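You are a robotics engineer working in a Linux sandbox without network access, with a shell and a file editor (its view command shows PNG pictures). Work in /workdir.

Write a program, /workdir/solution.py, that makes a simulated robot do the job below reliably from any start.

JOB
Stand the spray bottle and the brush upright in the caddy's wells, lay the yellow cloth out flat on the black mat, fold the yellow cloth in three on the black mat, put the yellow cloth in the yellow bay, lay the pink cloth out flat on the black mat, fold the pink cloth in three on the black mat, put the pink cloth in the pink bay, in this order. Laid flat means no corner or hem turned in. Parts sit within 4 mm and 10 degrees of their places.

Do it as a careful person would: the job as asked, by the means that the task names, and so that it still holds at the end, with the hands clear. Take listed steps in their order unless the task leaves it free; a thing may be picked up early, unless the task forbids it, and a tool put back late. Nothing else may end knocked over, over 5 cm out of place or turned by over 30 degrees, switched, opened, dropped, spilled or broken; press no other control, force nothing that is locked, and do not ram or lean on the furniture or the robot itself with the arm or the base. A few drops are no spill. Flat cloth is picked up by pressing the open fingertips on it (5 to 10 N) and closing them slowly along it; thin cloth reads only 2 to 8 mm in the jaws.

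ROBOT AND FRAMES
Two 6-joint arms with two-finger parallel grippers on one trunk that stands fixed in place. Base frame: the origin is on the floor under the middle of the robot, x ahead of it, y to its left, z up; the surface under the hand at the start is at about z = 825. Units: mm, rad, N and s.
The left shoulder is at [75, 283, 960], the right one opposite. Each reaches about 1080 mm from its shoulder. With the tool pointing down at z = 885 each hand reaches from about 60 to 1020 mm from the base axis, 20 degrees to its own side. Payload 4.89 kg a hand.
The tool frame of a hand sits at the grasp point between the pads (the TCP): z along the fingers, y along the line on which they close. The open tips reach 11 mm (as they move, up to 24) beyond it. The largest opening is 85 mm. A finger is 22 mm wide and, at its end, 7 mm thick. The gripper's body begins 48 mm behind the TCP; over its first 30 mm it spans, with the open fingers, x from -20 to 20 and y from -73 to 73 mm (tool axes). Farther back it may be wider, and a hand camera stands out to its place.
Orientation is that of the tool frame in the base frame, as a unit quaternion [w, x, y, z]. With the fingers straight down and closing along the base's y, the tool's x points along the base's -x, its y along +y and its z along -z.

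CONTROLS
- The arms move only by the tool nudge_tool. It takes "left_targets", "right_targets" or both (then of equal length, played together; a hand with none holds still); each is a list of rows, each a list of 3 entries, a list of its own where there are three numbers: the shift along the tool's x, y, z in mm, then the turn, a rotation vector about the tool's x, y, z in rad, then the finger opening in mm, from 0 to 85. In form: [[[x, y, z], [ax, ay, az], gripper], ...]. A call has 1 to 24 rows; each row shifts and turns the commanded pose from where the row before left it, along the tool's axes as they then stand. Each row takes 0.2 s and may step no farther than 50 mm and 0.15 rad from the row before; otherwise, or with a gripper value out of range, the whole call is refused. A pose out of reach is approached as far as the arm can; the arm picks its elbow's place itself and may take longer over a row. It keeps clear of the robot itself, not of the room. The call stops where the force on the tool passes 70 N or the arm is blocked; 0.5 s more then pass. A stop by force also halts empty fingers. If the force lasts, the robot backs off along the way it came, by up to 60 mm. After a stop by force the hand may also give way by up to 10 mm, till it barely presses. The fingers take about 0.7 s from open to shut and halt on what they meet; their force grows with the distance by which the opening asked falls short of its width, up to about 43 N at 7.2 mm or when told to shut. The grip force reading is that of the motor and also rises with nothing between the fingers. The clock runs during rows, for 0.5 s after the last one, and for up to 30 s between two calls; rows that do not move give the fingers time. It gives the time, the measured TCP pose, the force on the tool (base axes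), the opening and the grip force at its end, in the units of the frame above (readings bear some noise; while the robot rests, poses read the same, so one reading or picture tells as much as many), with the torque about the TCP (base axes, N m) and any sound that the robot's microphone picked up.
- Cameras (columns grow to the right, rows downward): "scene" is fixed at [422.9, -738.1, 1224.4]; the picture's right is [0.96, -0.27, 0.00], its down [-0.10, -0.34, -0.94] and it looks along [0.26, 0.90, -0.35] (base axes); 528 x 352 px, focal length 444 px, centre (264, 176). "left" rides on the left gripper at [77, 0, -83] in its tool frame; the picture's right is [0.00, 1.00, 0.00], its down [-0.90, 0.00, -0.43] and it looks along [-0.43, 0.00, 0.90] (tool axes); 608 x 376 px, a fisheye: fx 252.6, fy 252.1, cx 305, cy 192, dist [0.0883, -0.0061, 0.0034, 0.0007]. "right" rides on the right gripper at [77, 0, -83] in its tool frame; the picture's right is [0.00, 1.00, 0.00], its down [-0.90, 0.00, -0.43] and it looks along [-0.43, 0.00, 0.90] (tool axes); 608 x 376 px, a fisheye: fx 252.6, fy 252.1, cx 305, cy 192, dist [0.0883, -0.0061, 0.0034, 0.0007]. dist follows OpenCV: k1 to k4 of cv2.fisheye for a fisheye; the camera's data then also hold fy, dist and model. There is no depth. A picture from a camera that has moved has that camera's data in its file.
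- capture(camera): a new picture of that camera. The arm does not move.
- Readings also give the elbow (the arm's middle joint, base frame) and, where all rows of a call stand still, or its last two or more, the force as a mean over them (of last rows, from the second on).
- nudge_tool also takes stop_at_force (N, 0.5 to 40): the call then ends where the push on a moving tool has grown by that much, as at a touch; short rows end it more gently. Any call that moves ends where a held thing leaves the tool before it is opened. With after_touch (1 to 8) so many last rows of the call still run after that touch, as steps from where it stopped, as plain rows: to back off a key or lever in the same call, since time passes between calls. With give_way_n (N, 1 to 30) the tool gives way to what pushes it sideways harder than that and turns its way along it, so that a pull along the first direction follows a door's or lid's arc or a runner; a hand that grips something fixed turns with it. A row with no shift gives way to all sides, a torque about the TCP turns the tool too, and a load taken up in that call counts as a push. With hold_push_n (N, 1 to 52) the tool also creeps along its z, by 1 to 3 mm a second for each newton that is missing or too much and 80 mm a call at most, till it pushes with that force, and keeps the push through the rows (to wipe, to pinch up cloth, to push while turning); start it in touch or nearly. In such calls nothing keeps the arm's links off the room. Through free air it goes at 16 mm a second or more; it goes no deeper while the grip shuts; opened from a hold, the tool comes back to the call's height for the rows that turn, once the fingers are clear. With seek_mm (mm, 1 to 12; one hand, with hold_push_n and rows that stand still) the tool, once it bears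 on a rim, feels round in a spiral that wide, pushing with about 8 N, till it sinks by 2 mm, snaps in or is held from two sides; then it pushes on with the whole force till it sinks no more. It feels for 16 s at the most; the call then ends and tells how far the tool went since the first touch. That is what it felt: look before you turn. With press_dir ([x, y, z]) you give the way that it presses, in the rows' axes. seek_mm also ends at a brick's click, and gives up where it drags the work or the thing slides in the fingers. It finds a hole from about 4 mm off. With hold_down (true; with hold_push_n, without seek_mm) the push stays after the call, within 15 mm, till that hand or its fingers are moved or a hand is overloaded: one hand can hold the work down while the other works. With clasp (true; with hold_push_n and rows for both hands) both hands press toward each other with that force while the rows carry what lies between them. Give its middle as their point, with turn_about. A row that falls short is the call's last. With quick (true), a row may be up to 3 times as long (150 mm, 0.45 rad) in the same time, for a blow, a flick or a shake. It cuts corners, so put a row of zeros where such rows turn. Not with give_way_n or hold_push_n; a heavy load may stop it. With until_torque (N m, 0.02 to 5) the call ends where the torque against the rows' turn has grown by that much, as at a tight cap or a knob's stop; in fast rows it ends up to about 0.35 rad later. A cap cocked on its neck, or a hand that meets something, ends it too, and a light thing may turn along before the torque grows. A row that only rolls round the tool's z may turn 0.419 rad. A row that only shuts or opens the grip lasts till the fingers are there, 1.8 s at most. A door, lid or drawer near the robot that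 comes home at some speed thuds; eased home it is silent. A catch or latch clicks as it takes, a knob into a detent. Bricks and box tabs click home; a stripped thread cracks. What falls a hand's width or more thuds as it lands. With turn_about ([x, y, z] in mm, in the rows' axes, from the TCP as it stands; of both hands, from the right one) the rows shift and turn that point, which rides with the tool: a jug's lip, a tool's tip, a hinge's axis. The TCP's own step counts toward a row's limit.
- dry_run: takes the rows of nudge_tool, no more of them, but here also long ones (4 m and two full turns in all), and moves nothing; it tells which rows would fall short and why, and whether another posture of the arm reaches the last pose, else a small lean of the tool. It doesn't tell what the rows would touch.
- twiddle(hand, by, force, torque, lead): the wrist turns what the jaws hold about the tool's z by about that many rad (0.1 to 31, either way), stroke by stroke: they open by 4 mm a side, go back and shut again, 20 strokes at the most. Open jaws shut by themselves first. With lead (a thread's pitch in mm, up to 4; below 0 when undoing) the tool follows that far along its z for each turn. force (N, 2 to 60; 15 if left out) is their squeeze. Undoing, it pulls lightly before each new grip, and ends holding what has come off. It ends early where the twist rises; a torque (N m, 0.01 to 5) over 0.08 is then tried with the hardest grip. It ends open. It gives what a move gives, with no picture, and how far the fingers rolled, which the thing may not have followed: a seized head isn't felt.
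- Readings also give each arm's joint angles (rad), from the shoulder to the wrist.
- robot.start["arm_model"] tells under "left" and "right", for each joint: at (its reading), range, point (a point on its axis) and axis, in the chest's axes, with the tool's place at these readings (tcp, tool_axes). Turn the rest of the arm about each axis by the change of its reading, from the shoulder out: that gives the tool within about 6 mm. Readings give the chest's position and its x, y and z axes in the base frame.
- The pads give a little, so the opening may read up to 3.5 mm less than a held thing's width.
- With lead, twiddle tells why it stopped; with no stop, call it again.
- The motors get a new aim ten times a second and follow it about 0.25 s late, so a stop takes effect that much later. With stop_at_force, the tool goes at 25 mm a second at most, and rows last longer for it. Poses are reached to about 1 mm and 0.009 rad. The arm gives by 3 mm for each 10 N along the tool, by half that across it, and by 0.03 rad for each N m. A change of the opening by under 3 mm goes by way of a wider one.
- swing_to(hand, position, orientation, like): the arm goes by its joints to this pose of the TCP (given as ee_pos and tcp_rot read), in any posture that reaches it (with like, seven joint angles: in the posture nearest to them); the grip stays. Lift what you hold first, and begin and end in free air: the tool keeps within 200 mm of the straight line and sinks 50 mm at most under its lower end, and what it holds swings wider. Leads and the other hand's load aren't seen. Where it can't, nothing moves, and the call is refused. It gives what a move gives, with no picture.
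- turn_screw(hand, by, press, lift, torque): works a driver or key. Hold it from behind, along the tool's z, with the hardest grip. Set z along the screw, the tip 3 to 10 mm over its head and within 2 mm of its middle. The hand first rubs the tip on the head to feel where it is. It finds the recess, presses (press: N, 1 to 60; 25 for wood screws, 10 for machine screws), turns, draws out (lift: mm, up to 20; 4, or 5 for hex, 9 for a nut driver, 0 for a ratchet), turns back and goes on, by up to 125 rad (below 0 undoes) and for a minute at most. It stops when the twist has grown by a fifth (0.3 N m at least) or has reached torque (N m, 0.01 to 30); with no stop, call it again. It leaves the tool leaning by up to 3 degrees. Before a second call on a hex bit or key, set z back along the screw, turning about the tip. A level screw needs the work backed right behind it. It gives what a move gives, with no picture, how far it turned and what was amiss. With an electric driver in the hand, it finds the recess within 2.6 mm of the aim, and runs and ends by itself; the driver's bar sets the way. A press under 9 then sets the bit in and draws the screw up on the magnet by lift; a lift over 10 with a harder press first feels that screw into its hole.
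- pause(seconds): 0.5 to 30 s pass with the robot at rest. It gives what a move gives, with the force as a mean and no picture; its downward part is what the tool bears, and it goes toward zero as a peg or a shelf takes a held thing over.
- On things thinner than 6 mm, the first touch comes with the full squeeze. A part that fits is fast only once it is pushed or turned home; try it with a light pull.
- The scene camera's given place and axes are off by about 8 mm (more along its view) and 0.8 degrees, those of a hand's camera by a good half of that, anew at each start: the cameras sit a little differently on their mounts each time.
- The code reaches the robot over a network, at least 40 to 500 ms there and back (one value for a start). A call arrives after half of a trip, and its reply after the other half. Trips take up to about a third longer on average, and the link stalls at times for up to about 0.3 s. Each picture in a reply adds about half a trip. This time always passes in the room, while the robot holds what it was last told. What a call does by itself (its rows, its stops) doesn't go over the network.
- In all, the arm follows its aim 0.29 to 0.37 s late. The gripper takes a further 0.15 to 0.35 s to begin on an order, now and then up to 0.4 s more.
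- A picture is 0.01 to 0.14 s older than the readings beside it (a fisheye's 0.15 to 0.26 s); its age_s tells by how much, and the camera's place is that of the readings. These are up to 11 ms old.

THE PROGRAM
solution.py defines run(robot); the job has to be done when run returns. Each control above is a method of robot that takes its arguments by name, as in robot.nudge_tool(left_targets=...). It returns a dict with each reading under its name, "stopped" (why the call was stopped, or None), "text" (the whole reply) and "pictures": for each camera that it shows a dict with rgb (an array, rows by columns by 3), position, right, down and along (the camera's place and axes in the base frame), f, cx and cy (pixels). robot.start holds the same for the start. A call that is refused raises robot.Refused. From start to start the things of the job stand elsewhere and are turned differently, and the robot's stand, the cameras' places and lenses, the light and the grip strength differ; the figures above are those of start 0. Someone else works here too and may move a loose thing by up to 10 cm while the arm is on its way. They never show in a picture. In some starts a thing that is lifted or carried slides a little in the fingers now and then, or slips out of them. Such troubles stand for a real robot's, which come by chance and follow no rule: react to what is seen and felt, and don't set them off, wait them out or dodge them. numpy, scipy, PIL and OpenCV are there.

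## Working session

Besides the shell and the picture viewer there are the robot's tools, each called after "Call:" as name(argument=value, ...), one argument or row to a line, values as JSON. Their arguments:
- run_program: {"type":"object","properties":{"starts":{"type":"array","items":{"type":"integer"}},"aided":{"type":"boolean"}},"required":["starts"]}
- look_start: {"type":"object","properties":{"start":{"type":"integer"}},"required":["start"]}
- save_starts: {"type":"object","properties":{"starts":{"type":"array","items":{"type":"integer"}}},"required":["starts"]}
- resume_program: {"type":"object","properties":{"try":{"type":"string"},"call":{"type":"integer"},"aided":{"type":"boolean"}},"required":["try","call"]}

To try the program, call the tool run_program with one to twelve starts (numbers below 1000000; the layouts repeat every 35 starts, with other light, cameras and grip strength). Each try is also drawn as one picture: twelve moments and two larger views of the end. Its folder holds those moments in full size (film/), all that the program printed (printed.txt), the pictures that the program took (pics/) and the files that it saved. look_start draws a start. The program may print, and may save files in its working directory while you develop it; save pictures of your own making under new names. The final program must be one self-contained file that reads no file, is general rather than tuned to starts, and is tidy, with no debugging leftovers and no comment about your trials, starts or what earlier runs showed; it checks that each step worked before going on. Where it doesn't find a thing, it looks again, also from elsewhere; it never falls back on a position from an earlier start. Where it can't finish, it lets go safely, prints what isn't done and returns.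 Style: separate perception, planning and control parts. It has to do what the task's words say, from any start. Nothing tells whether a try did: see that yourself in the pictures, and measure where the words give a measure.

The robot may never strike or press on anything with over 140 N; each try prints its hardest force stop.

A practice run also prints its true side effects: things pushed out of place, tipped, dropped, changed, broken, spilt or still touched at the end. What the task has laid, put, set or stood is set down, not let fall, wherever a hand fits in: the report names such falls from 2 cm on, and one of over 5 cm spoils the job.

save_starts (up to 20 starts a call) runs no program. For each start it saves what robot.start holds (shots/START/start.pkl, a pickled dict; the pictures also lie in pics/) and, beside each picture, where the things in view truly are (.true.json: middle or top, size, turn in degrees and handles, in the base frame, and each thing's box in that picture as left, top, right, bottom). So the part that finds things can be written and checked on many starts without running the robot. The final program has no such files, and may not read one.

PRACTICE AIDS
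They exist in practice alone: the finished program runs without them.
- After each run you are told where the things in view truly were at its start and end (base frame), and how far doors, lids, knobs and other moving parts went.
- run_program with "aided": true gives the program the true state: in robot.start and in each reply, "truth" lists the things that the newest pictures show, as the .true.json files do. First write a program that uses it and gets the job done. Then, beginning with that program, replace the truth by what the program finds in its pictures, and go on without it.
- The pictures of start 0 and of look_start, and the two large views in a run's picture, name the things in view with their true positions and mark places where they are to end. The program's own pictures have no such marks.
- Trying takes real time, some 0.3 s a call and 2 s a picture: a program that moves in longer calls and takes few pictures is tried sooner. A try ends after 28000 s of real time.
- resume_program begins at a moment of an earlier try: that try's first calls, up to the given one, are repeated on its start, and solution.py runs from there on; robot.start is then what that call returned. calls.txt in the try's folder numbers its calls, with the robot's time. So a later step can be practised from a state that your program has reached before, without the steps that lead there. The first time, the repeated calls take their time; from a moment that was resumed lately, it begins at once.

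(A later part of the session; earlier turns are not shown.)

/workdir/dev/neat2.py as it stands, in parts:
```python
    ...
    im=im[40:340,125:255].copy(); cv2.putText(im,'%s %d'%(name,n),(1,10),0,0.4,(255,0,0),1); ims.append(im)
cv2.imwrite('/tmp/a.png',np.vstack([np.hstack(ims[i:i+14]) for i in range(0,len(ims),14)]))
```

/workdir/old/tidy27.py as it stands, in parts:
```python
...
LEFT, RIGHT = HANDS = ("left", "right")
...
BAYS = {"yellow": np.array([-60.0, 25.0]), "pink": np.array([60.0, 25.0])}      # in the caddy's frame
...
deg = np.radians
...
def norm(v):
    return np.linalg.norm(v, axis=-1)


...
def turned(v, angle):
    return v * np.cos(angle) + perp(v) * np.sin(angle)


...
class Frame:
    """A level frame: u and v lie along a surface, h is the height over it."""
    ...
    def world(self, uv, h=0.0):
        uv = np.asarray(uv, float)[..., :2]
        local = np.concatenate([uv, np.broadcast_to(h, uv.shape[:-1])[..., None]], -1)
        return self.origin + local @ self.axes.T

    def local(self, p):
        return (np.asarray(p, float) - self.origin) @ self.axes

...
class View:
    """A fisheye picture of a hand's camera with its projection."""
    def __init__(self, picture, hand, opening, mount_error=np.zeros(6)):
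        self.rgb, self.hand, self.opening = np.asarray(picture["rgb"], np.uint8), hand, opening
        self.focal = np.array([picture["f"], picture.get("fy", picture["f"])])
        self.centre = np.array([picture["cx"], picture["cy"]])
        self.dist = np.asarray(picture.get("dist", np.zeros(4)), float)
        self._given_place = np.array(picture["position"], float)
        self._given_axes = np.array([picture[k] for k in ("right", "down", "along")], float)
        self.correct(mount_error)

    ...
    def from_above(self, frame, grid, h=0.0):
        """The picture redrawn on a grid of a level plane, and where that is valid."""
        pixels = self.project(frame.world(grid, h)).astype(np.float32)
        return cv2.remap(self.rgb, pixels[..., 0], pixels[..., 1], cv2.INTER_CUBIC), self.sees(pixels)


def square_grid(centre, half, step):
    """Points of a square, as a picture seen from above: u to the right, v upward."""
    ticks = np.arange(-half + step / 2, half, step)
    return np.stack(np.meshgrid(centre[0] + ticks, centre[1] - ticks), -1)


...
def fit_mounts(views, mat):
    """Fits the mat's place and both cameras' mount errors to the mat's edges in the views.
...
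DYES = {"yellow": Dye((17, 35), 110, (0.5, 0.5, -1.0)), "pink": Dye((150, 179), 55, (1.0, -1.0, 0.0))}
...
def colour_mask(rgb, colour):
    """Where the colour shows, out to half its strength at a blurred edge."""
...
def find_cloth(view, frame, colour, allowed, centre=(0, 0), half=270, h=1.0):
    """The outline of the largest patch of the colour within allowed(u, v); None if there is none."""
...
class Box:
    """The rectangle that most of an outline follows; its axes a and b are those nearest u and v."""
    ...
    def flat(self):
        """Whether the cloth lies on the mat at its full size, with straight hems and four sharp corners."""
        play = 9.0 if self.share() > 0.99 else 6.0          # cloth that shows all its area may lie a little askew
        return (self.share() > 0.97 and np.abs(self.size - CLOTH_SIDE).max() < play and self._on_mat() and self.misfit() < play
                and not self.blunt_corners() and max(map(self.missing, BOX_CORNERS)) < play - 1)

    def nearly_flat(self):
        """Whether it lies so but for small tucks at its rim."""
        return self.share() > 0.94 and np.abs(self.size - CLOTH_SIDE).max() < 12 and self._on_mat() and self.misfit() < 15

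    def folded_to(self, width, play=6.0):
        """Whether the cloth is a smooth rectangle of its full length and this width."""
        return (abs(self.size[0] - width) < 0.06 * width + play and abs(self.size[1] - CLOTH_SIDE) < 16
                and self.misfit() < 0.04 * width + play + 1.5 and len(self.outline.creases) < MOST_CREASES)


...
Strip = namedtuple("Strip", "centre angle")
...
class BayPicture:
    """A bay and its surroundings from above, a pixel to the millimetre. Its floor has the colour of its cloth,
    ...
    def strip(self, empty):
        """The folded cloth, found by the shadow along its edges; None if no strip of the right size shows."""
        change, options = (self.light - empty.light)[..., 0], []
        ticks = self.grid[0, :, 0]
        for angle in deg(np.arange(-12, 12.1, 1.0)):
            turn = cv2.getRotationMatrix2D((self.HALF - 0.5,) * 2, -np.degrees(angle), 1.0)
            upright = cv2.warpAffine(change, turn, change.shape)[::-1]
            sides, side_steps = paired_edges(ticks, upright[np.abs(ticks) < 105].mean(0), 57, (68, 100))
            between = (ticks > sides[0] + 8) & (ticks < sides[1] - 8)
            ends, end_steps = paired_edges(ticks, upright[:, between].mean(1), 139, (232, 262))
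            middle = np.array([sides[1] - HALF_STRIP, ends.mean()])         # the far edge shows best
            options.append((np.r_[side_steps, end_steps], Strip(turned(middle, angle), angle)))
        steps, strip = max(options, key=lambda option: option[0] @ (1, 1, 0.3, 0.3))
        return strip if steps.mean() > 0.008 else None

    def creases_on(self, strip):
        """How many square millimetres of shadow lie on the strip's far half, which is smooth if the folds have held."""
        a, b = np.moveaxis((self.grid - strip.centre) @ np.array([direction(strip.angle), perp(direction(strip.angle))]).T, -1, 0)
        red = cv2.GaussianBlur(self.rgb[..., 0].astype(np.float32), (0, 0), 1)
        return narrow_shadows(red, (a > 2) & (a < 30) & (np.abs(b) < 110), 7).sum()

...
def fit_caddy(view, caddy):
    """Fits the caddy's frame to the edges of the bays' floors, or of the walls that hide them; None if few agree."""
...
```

View /workdir/runs/027_start1250/film.png

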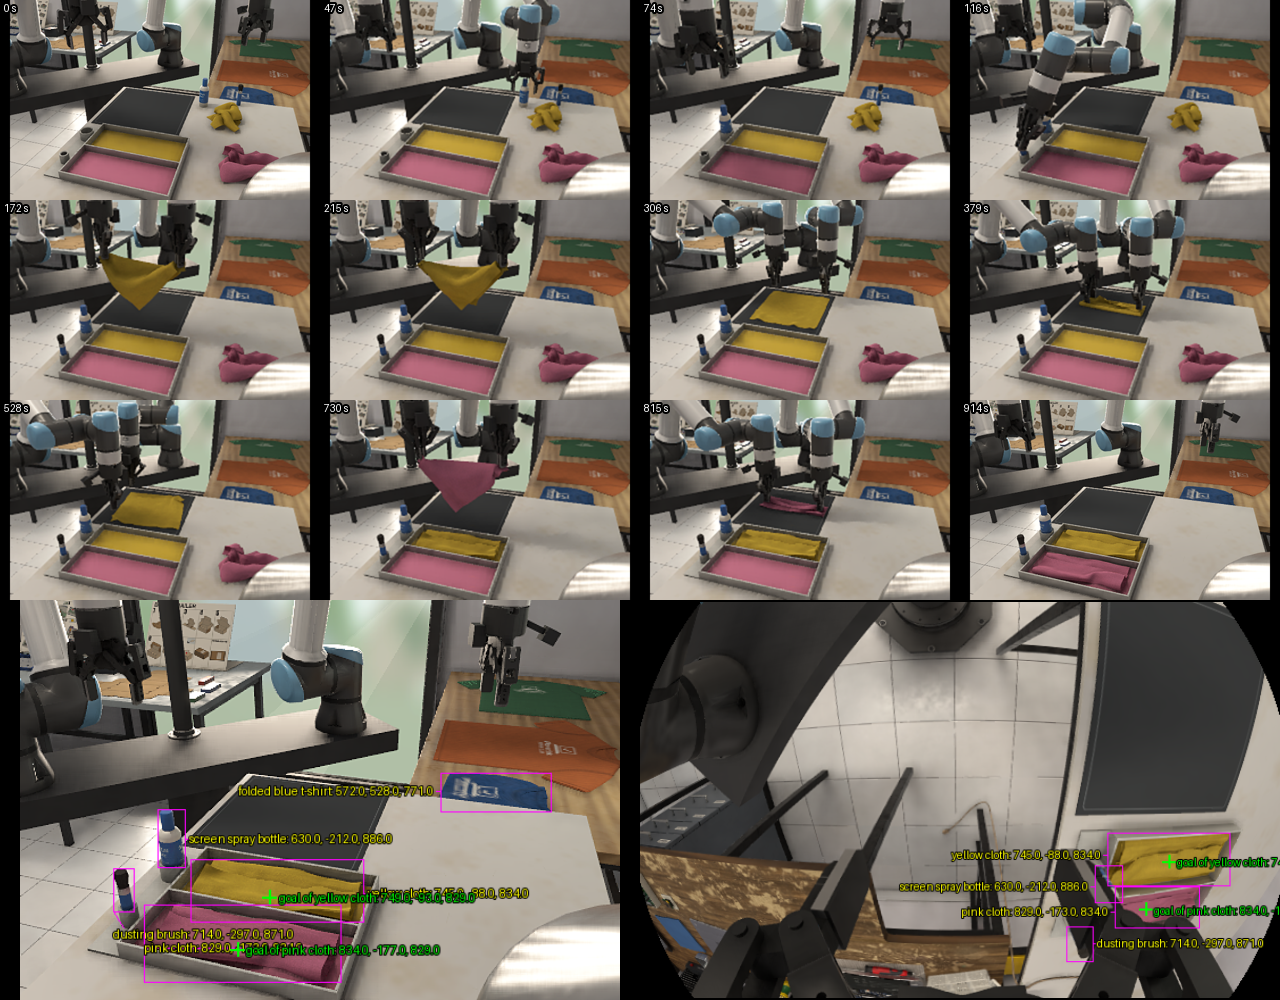

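```bash
cd /workdir && cat > dev/check27.py <<'E'
import os; os.environ['OMP_NUM_THREADS']='1'; os.environ['OPENBLAS_NUM_THREADS']='1'
src=open('/workdir/old/tidy27.py').read().replace("Strip(turned(middle, angle), angle)))","Strip(turned(middle, angle), angle), np.r_[sides, ends]))").replace("steps, strip = max(options","steps, strip, self.edges = max(options")
exec(src); cv2.setNumThreads(1)
import glob,json,sys,pickle
from multiprocessing import Pool
def load(f,m=np.zeros(6)):
    p=json.load(open(f[:-4]+'.json')); p['rgb']=cv2.imread(f)[...,::-1].copy(); return View(p,'left' if 'left' in f else 'right',85,m)
def one(d):
    fs=[f for f in sorted(glob.glob(d+'/pics/*.png')) if 'scene' not in f]
    views=[load(f) for f in fs[:6]]
    st=int(d[-4:]); off=35.4*(st%35 in (16,24))
    mat,mounts,_=fit_mounts(views,Frame([541+off,42+off,827],deg(-45)))
    caddy=Frame(mat.world((302,27.6),2.0),mat.yaw); out=[]; tops=[]
    for f in fs[6:]:
        if 'right' not in f: continue
        p=json.load(open(f[:-4]+'.json')); loc=mat.local(p['position'])
        if loc[2]<300: continue
        c=caddy.local(p['position'])
        if abs(c[1]-25)<8 and c[0]>0:
            v=load(f,mounts[RIGHT]); caddy=fit_caddy(v,caddy) or caddy
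            colour='yellow' if c[0]<130 else 'pink'
            out.append((f[-13:-10],colour,BayPicture(v,Frame(caddy.world(BAYS[colour]),caddy.yaw))))
        elif norm(loc[:2])<150: tops.append(f)
    res=[]; empt={}
    for n,colour,P in out:
        if colour not in empt: empt[colour]=P; continue
        s=P.strip(empt[colour])
        res.append((n,colour,s and (s.centre,s.angle,P.edges,P.creases_on(s)),P.rgb,P.light-empt[colour].light,P.bay.origin))
    return st,res,(mat.origin,mat.yaw,mounts,tops)
R=Pool(2).map(one,sorted(glob.glob('/workdir/runs/027_*')),1)
pickle.dump(R,open('/tmp/r27.pk','wb'))
T={1239:((1,0),(1,2)),1240:((1,2),(0,-3)),1241:((2,0),(1,3)),1242:((2,-3),(1,1)),1243:((-1,3),(0,1)),1244:((0,-3),(2,0)),1245:((1,3),(-1,2)),1246:((4,2),(4,-2)),1247:((3,1),(-1,0)),1248:((2,2),(-2,-2)),1249:((-3,4),(0,2)),1250:((-4,5),(-5,4))}
ims=[]
for st,res,_ in R:
    for colour,(x,y) in zip(('yellow','pink'),T[st]):
        rs=[r for r in res if r[1]==colour]
        print(st,colour[0],'true',np.round([(x-y)*.707,(x+y)*.707],1),'|',' '.join('%s:(%.1f,%.1f)'%(r[0],*r[2][0]) for r in rs if r[2]),rs[-1][2] and rs[-1][2][2])
        im=cv2.convertScaleAbs(rs[-1][3][40:340,125:255,::-1].copy(),alpha=1.2); cv2.putText(im,'%d %.0f,%.0f'%(st,(x-y)*.707,(x+y)*.707),(1,10),0,0.45,(255,0,0),1); ims.append(im)
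cv2.imwrite('/tmp/a.png',cv2.resize(np.vstack([np.hstack(ims[i:i+12]) for i in (0,12)]),None,fx=1.2,fy=1.2))
E
time python3 dev/check27.py
```

```text
Traceback (most recent call last):
  File "/workdir/dev/check27.py", line 37, in <module>
    print(st,colour[0],'true',np.round([(x-y)*.707,(x+y)*.707],1),'|',' '.join('%s:(%.1f,%.1f)'%(r[0],*r[2][0]) for r in rs if r[2]),rs[-1][2] and rs[-1][2][2])
                                                                                                                                     ~~^^^^
IndexError: list index out of range

real	0m5.812s
user	0m8.969s
sys	0m0.358s
```

View /tmp/a.png

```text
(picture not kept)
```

```bash
cd /workdir && sed -i "s/if abs(c\[1\]-25)<8 and c\[0\]>0:/if abs(c[1]-25)<9 and min(abs(c[0]+85),abs(c[0]-35))<9:/; s/c\[0\]<130/c[0]<0/" dev/check27.py && time python3 dev/check27.py
```

```text
1239 y true [0.7 0.7] | 311:(1.5,2.0) 421:(1.5,2.0) [ -40.5   43.5 -124.5  128.5]
1239 p true [-0.7  2.1] | 411:(-1.7,2.9) [ -36.5   40.5 -123.5  129.5]
1240 y true [-0.7  2.1] | 193:(-5.5,-1.5) 200:(-3.5,0.6) 319:(-2.5,0.6) [ -30.5   39.5 -122.5  123.5]
Traceback (most recent call last):
  File "/workdir/dev/check27.py", line 37, in <module>
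    print(st,colour[0],'true',np.round([(x-y)*.707,(x+y)*.707],1),'|',' '.join('%s:(%.1f,%.1f)'%(r[0],*r[2][0]) for r in rs if r[2]),rs[-1][2] and rs[-1][2][2])
                                                                                                                                     ~~^^^^
IndexError: list index out of range

real	0m10.397s
user	0m17.568s
sys	0m0.847s
```

View /tmp/a.png

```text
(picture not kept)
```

```bash
cd /workdir && rm /tmp/a.png && sed -i "s/if abs(c\[1\]-25)<9 and min(abs(c\[0\]+85),abs(c\[0\]-35))<9:/if abs(c[1]-25)<22 and min(abs(c[0]+85),abs(c[0]-35))<25:/; s/        s=P.strip(empt\[colour\])/        s=P.strip(empt[colour])\n        if s is None: empt[colour]=P/" dev/check27.py && time python3 dev/check27.py
```

```text
1239 y true [0.7 0.7] | 311:(1.5,2.0) 421:(1.5,2.0) [ -40.5   43.5 -124.5  128.5]
1239 p true [-0.7  2.1] | 411:(-1.7,2.9) 423:(-0.7,3.0) [ -35.5   41.5 -123.5  129.5]
1240 y true [-0.7  2.1] | 193:(-5.5,-1.0) 200:(-3.5,0.6) 319:(-2.5,0.6) [ -30.5   39.5 -122.5  123.5]
1240 p true [ 2.1 -2.1] | 308:(0.5,-0.5) 321:(0.5,-1.0) [ -35.5   42.5 -127.5  125.5]
1241 y true [1.4 1.4] | 330:(2.5,-1.5) 434:(0.5,-0.5) [ -29.5   42.5 -125.5  124.5]
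1241 p true [-1.4  2.8] | 424:(-0.2,3.0) [ -39.5   41.5 -123.5  129.5]
1242 y true [ 3.5 -0.7] | 187:(2.5,0.5) 308:(2.5,0.5) [ -37.5   44.5 -123.5  124.5]
1242 p true [0.  1.4] | 291:(-3.6,5.9) 297:(0.5,2.5) 310:(0.5,2.5) [ -39.5   42.5 -122.5  127.5]
1243 y true [-2.8  1.4] | 533:(4.5,-0.1) 539:(-0.5,0.0) 653:(-0.5,0.0) [ -40.5   41.5 -126.5  126.5]
1243 p true [-0.7  0.7] | 643:(-0.5,0.5) 656:(-0.5,1.0) [ -37.5   41.5 -124.5  126.5]
1244 y true [ 2.1 -2.1] | 192:(-3.5,5.0) 194:(-3.5,5.0) 302:(2.5,-4.5) 308:(-0.5,1.5) 425:(-0.5,1.0) [ -36.5   41.5 -122.5  124.5]
1244 p true [1.4 1.4] | 415:(-0.5,2.0) 427:(-0.5,2.5) [ -36.5   41.5 -123.5  128.5]
1245 y true [-1.4  2.8] | 279:(-10.4,2.4) 286:(-5.4,1.7) 403:(-6.4,2.2) [ -32.5   35.5 -125.5  129.5]
1245 p true [-2.1  0.7] | 387:(4.7,2.2) 393:(4.5,-1.0) 405:(4.5,-1.0) [ -28.5   46.5 -125.5  123.5]
1246 y true [1.4 4.2] | 204:(0.5,1.0) 330:(-0.5,1.0) [ -35.5   41.5 -125.5  127.5]
1246 p true [4.2 1.4] | 319:(0.5,2.0) 332:(0.5,1.5) [ -35.5   42.5 -124.5  127.5]
1247 y true [1.4 2.8] | 199:(8.6,-1.4) 205:(9.4,1.2) 338:(9.4,1.7) [ -20.5   51.5 -125.5  127.5]
1247 p true [-0.7 -0.7] | 328:(0.4,2.0) 340:(0.4,1.0) [ -36.5   42.5 -119.5  121.5]
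1248 y true [0.  2.8] | 201:(1.6,4.5) 208:(0.5,2.0) 321:(1.5,1.5) [ -36.5   43.5 -123.5  126.5]
1248 p true [ 0.  -2.8] | 305:(5.4,4.2) 311:(0.6,-3.5) 323:(0.5,0.5) [ -33.5   42.5 -119.5  120.5]
1249 y true [-4.9  0.7] | 192:(-1.5,2.0) 299:(-1.5,2.5) [ -45.5   40.5 -122.5  127.5]
1249 p true [-1.4  1.4] |  None
1250 y true [-6.4  0.7] | 368:(-4.5,-0.7) 374:(-1.5,-1.0) 496:(-2.5,-1.5) [ -50.5   39.5 -123.5  120.5]
1250 p true [-6.4 -0.7] | 479:(-11.4,4.2) 485:(-6.5,0.2) 498:(-5.5,-0.2) [ -52.5   36.5 -121.5  121.5]
real	0m13.234s
user	0m22.910s
sys	0m0.884s
```

View /tmp/a.png

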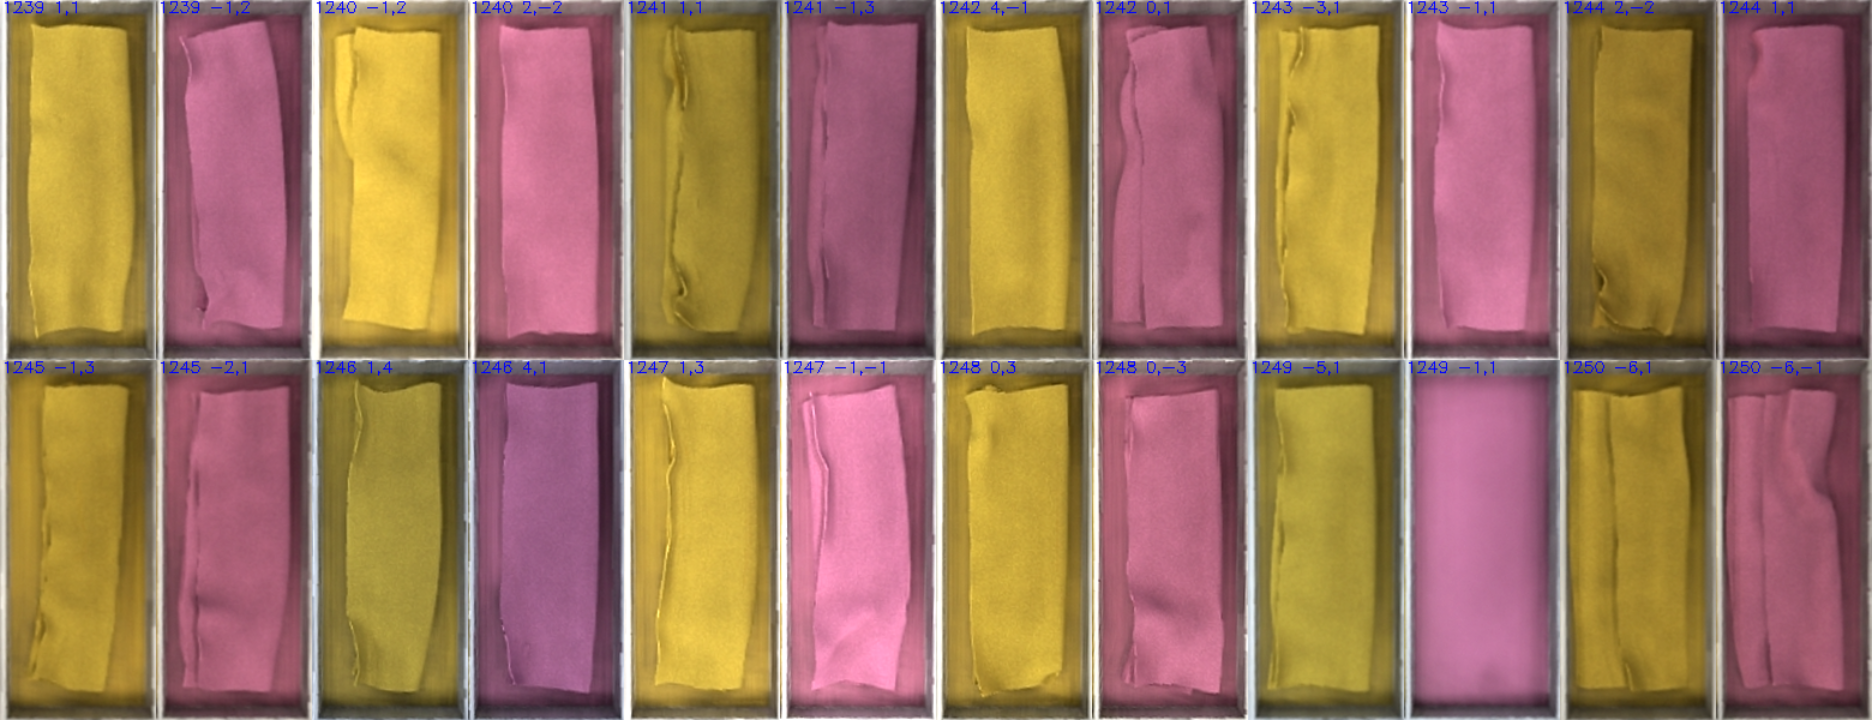

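```bash
cd /workdir && cat > dev/check27b.py <<'E'
import os; os.environ['OMP_NUM_THREADS']='1'; os.environ['OPENBLAS_NUM_THREADS']='1'
exec(open('/workdir/old/tidy27.py').read()); cv2.setNumThreads(1)
import glob,json,sys,pickle
from multiprocessing import Pool
def load(f,m):
    p=json.load(open(f[:-4]+'.json')); p['rgb']=cv2.imread(f)[...,::-1].copy(); return View(p,'right',85,m)
def one(r):
    st,res,(o,yaw,mounts,tops)=r; mat=Frame(o,yaw); out={}
    for colour in DYES:
        seq=[]
        for f in tops:
            v=load(f,mounts[RIGHT])
            g=square_grid((0,0),150,3.0); rgb,seen=v.from_above(mat,g)
            if (colour_mask(rgb,colour)&seen).sum()<1200: continue
            ol=find_cloth(v,mat,colour,lambda u,v:(np.abs(u)<172)&(np.abs(v)<200),(0,0),210)
            if ol is None: continue
            try: b=Box(ol)
            except Exception: continue
            k='F' if b.flat() else 'n' if b.nearly_flat() else '2' if b.folded_to(168) else '3' if b.folded_to(86) else '.'
            seq.append((k,f,b.size.round()))
        s=''.join(q[0] for q in seq); i3=s.rfind('3'); i2=s.rfind('2',0,i3); i1=max(s.rfind('F',0,i2),s.rfind('n',0,i2))
        out[colour]=(s,[(seq[i][0],seq[i][2],load(seq[i][1],mounts[RIGHT]).from_above(mat,square_grid((0,0),160,1.6))[0]) for i in (i1,i3)])
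    return st,out
R=Pool(2).map(one,pickle.load(open('/tmp/r27.pk','rb')),1); ims=[]
for st,out in R:
    for colour,(s,tiles) in out.items():
        print(st,colour[0],s,[(k,z.tolist()) for k,z,_ in tiles])
        im=np.hstack([tiles[0][2],tiles[1][2][:,40:160]])[...,::-1].copy(); cv2.putText(im,'%d'%st,(1,12),0,0.5,(255,255,0),1); ims.append(im)
cv2.imwrite('/tmp/a.png',np.vstack([np.hstack(ims[i:i+6]) for i in range(0,24,6)]))
fs=sorted(glob.glob('/workdir/runs/027_start1249/pics/*right.png')); cv2.imwrite('/tmp/b.png',np.hstack([cv2.imread(fs[-1]),cv2.imread(sorted(glob.glob('/workdir/runs/027_start1250/pics/*right.png'))[-1])]))
E
time python3 dev/check27b.py
```

```text
1239 y .....F223333 [('F', [247.0, 246.0]), ('3', [81.0, 253.0])]
1239 p ..nF2233 [('F', [245.0, 247.0]), ('3', [87.0, 254.0])]
1240 y ...nF2233 [('F', [246.0, 244.0]), ('3', [83.0, 252.0])]
1240 p ....F2233 [('F', [248.0, 246.0]), ('3', [83.0, 251.0])]
1241 y ..............nF...nnnF2233 [('F', [247.0, 247.0]), ('3', [93.0, 252.0])]
1241 p ..F2233 [('F', [246.0, 247.0]), ('3', [92.0, 251.0])]
1242 y ..nF2233 [('F', [244.0, 248.0]), ('3', [81.0, 252.0])]
1242 p ..nF2233 [('F', [247.0, 247.0]), ('3', [92.0, 251.0])]
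1243 y .................n..nnF2233 [('F', [247.0, 247.0]), ('3', [88.0, 251.0])]
1243 p ...nF2233 [('F', [247.0, 246.0]), ('3', [81.0, 253.0])]
1244 y ..FF22.3.....F2233 [('F', [246.0, 247.0]), ('3', [91.0, 253.0])]
1244 p ....F2233 [('F', [247.0, 249.0]), ('3', [82.0, 253.0])]
1245 y ....F2233 [('F', [248.0, 246.0]), ('3', [92.0, 251.0])]
1245 p ..nF2233 [('F', [248.0, 246.0]), ('3', [93.0, 251.0])]
1246 y .....nF2233 [('F', [246.0, 246.0]), ('3', [86.0, 252.0])]
1246 p ....F2233 [('F', [247.0, 246.0]), ('3', [90.0, 255.0])]
1247 y .....F2233 [('F', [247.0, 247.0]), ('3', [86.0, 252.0])]
1247 p ....F22.3 [('F', [247.0, 244.0]), ('3', [84.0, 249.0])]
1248 y ....F2233 [('F', [246.0, 246.0]), ('3', [84.0, 248.0])]
1248 p ..F2233 [('F', [243.0, 246.0]), ('3', [91.0, 252.0])]
1249 y ..nF2233 [('F', [247.0, 245.0]), ('3', [84.0, 252.0])]
1249 p ...F2233 [('F', [247.0, 248.0]), ('3', [83.0, 253.0])]
1250 y ......nF22..........F22333 [('F', [248.0, 248.0]), ('3', [91.0, 253.0])]
1250 p ..F22333 [('F', [246.0, 248.0]), ('3', [90.0, 256.0])]
real	0m35.545s
user	1m0.131s
sys	0m4.261s
```

View /tmp/a.png

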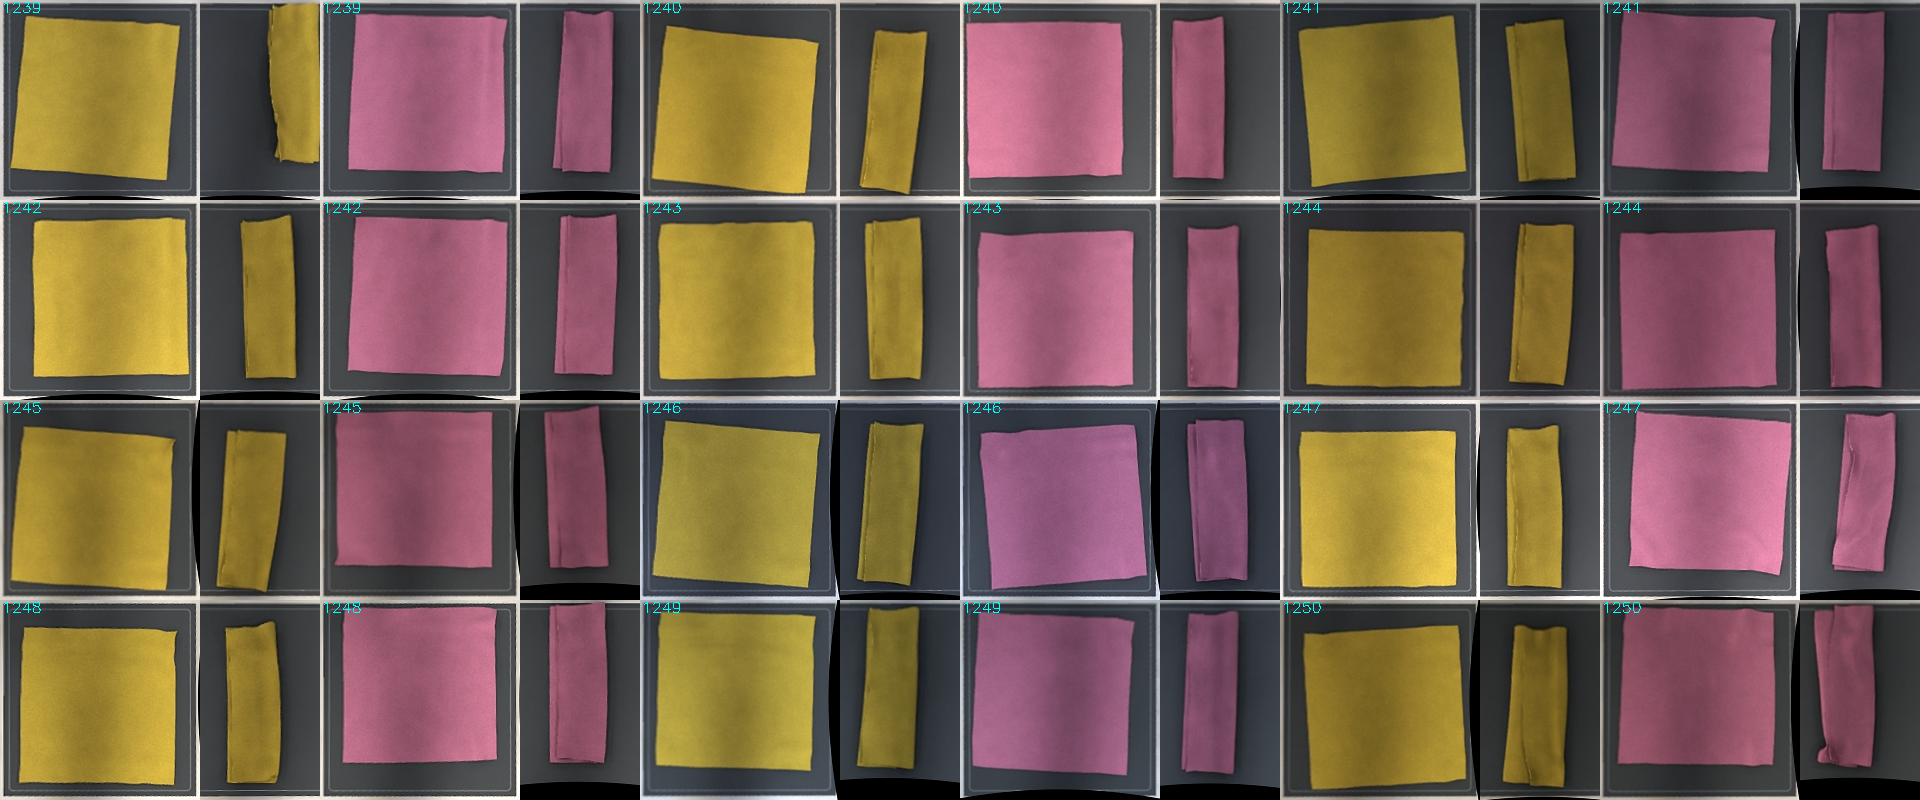

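View /tmp/b.png

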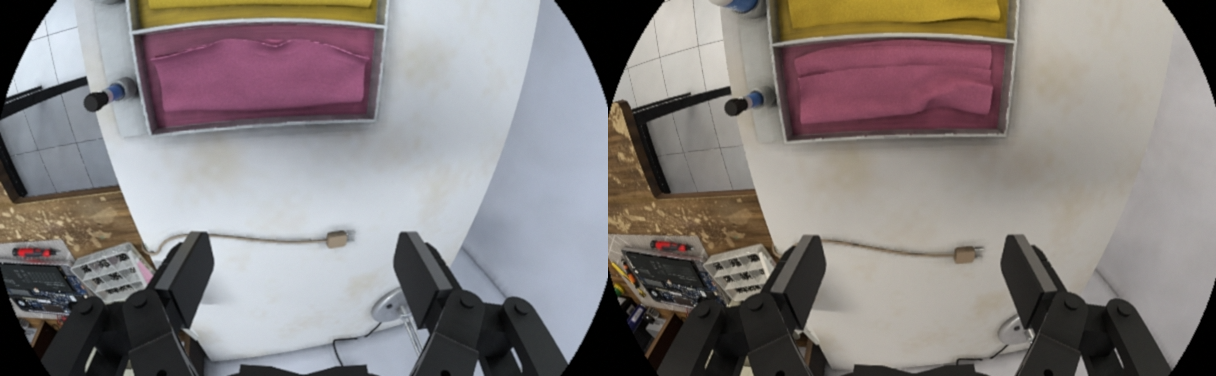

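```bash
cd /workdir && md5sum solution.py runs/027_start1250/solution.py old/tidy27.py && python3 - <<'E'
import cv2,glob,numpy as np
def row(st,lo,hi,n=10):
    fs=[f for f in sorted(glob.glob('runs/027_start%d/pics/*.png'%st)) if 'scene' not in f and lo<=int(f.split('/')[-1].split('_')[0])<=hi]
    fs=[fs[i] for i in np.unique(np.linspace(0,len(fs)-1,n).round().astype(int))]
    ims=[]
    for f in fs:
        im=cv2.resize(cv2.imread(f)[:290,130:480],(190,158)); cv2.putText(im,'%d %s'%(st,f.split('/')[-1][:5]),(2,12),0,0.45,(0,0,255),1); ims.append(im)
    return np.hstack(ims+[ims[0]*0]*(n-len(ims)))
cv2.imwrite('/tmp/a.png',np.vstack([row(1239,10,110),row(1239,111,235),row(1239,255,312),row(1244,165,225),row(1250,165,235),row(1243,60,480)]))
E
```

```text
9f956dadacbc2735b663baa080175f9b  solution.py
9f956dadacbc2735b663baa080175f9b  runs/027_start1250/solution.py
9f956dadacbc2735b663baa080175f9b  old/tidy27.py
```

View /tmp/a.png

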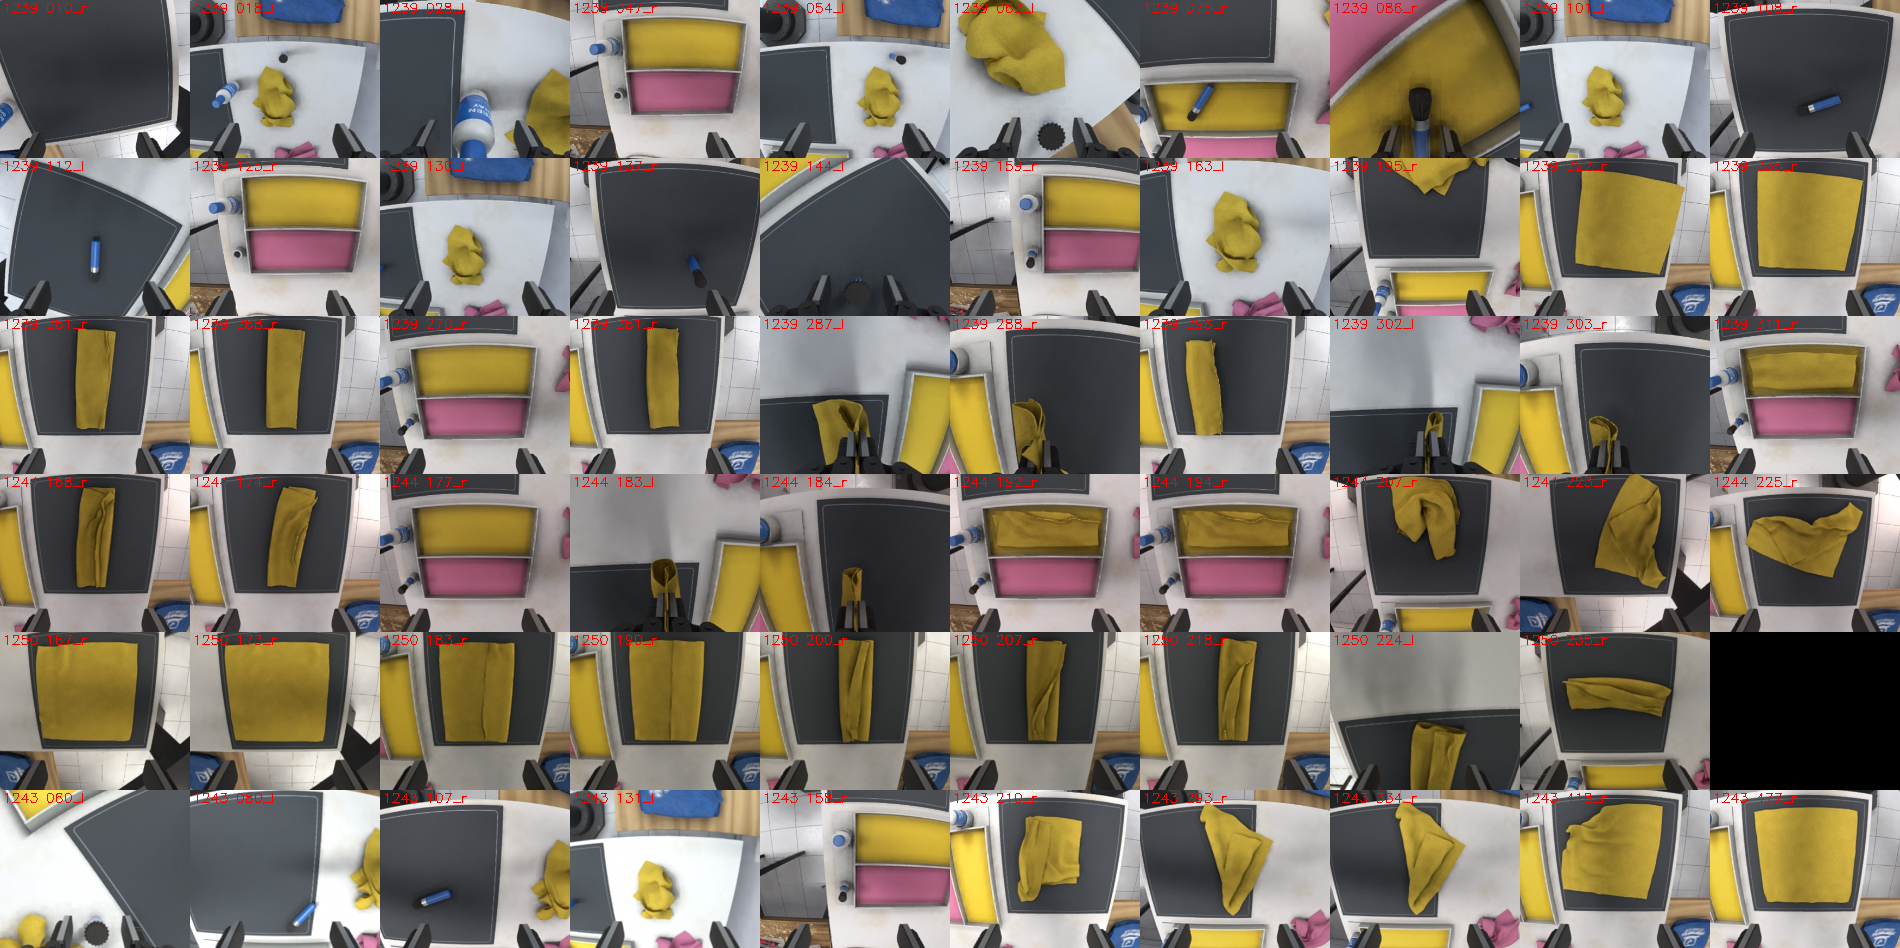

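```bash
cd /workdir && python3 - <<'E'
exec(open('solution.py').read())
import glob,json,pickle
rows=[]
for st,res,(o,yaw,mounts,tops) in pickle.load(open('/tmp/r27.pk','rb')):
    mat=Frame(o,yaw); caddy=Frame(mat.world((302,27.6),2.0),yaw); ks=[]
    for f in sorted(glob.glob('runs/027_start%d/pics/*right.json'%st)):
        c=caddy.local(json.load(open(f))['position'])
        if c[2]>280 and abs(c[0]+60)<22 and abs(c[1]+120)<22: ks.append(int(f.split('/')[-1][:3]))
    print(st,len(ks),ks)
    if len(ks)>6 and st not in (1239,1243):
        fs=[f for f in sorted(glob.glob('runs/027_start%d/pics/*.png'%st)) if 'scene' not in f and ks[0]<int(f.split('/')[-1][:3])<=ks[-3]]
        fs=[fs[i] for i in np.linspace(0,len(fs)-1,20).round().astype(int)]; ims=[]
        for f in fs:
            im=cv2.resize(cv2.imread(f)[:330,90:520],(190,146)); cv2.putText(im,'%d %s'%(st,f.split('/')[-1][:5]),(2,12),0,0.45,(0,0,255),1); ims.append(im)
        rows+=[np.hstack(ims[:10]),np.hstack(ims[10:])]
cv2.imwrite('/tmp/a.png',np.vstack(rows) if rows else np.zeros((20,20,3)))
E
```

```text
1239 9 [15, 44, 49, 73, 99, 128, 159, 415, 419]
1240 6 [16, 44, 49, 78, 313, 317]
1241 6 [15, 51, 55, 85, 428, 432]
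1242 6 [15, 44, 49, 79, 301, 306]
1243 9 [15, 42, 47, 70, 100, 128, 158, 647, 651]
1244 6 [15, 44, 49, 78, 419, 423]
1245 10 [15, 43, 47, 72, 91, 115, 143, 172, 397, 401]
1246 6 [15, 45, 49, 76, 323, 328]
1247 6 [15, 44, 49, 77, 332, 336]
1248 6 [15, 50, 55, 88, 315, 319]
1249 6 [15, 46, 50, 85, 292, 297]
1250 6 [15, 43, 47, 76, 489, 494]
```

View /tmp/a.png

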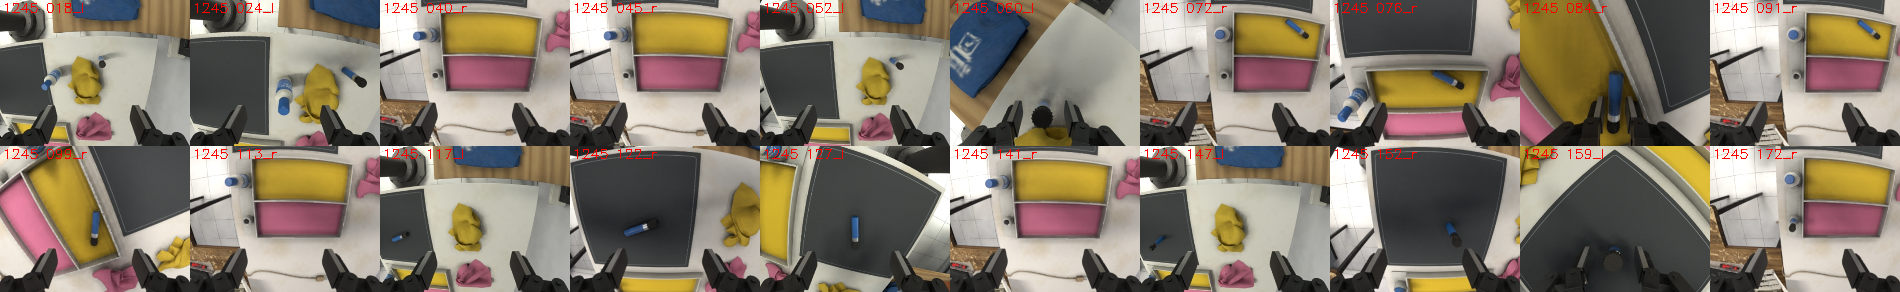

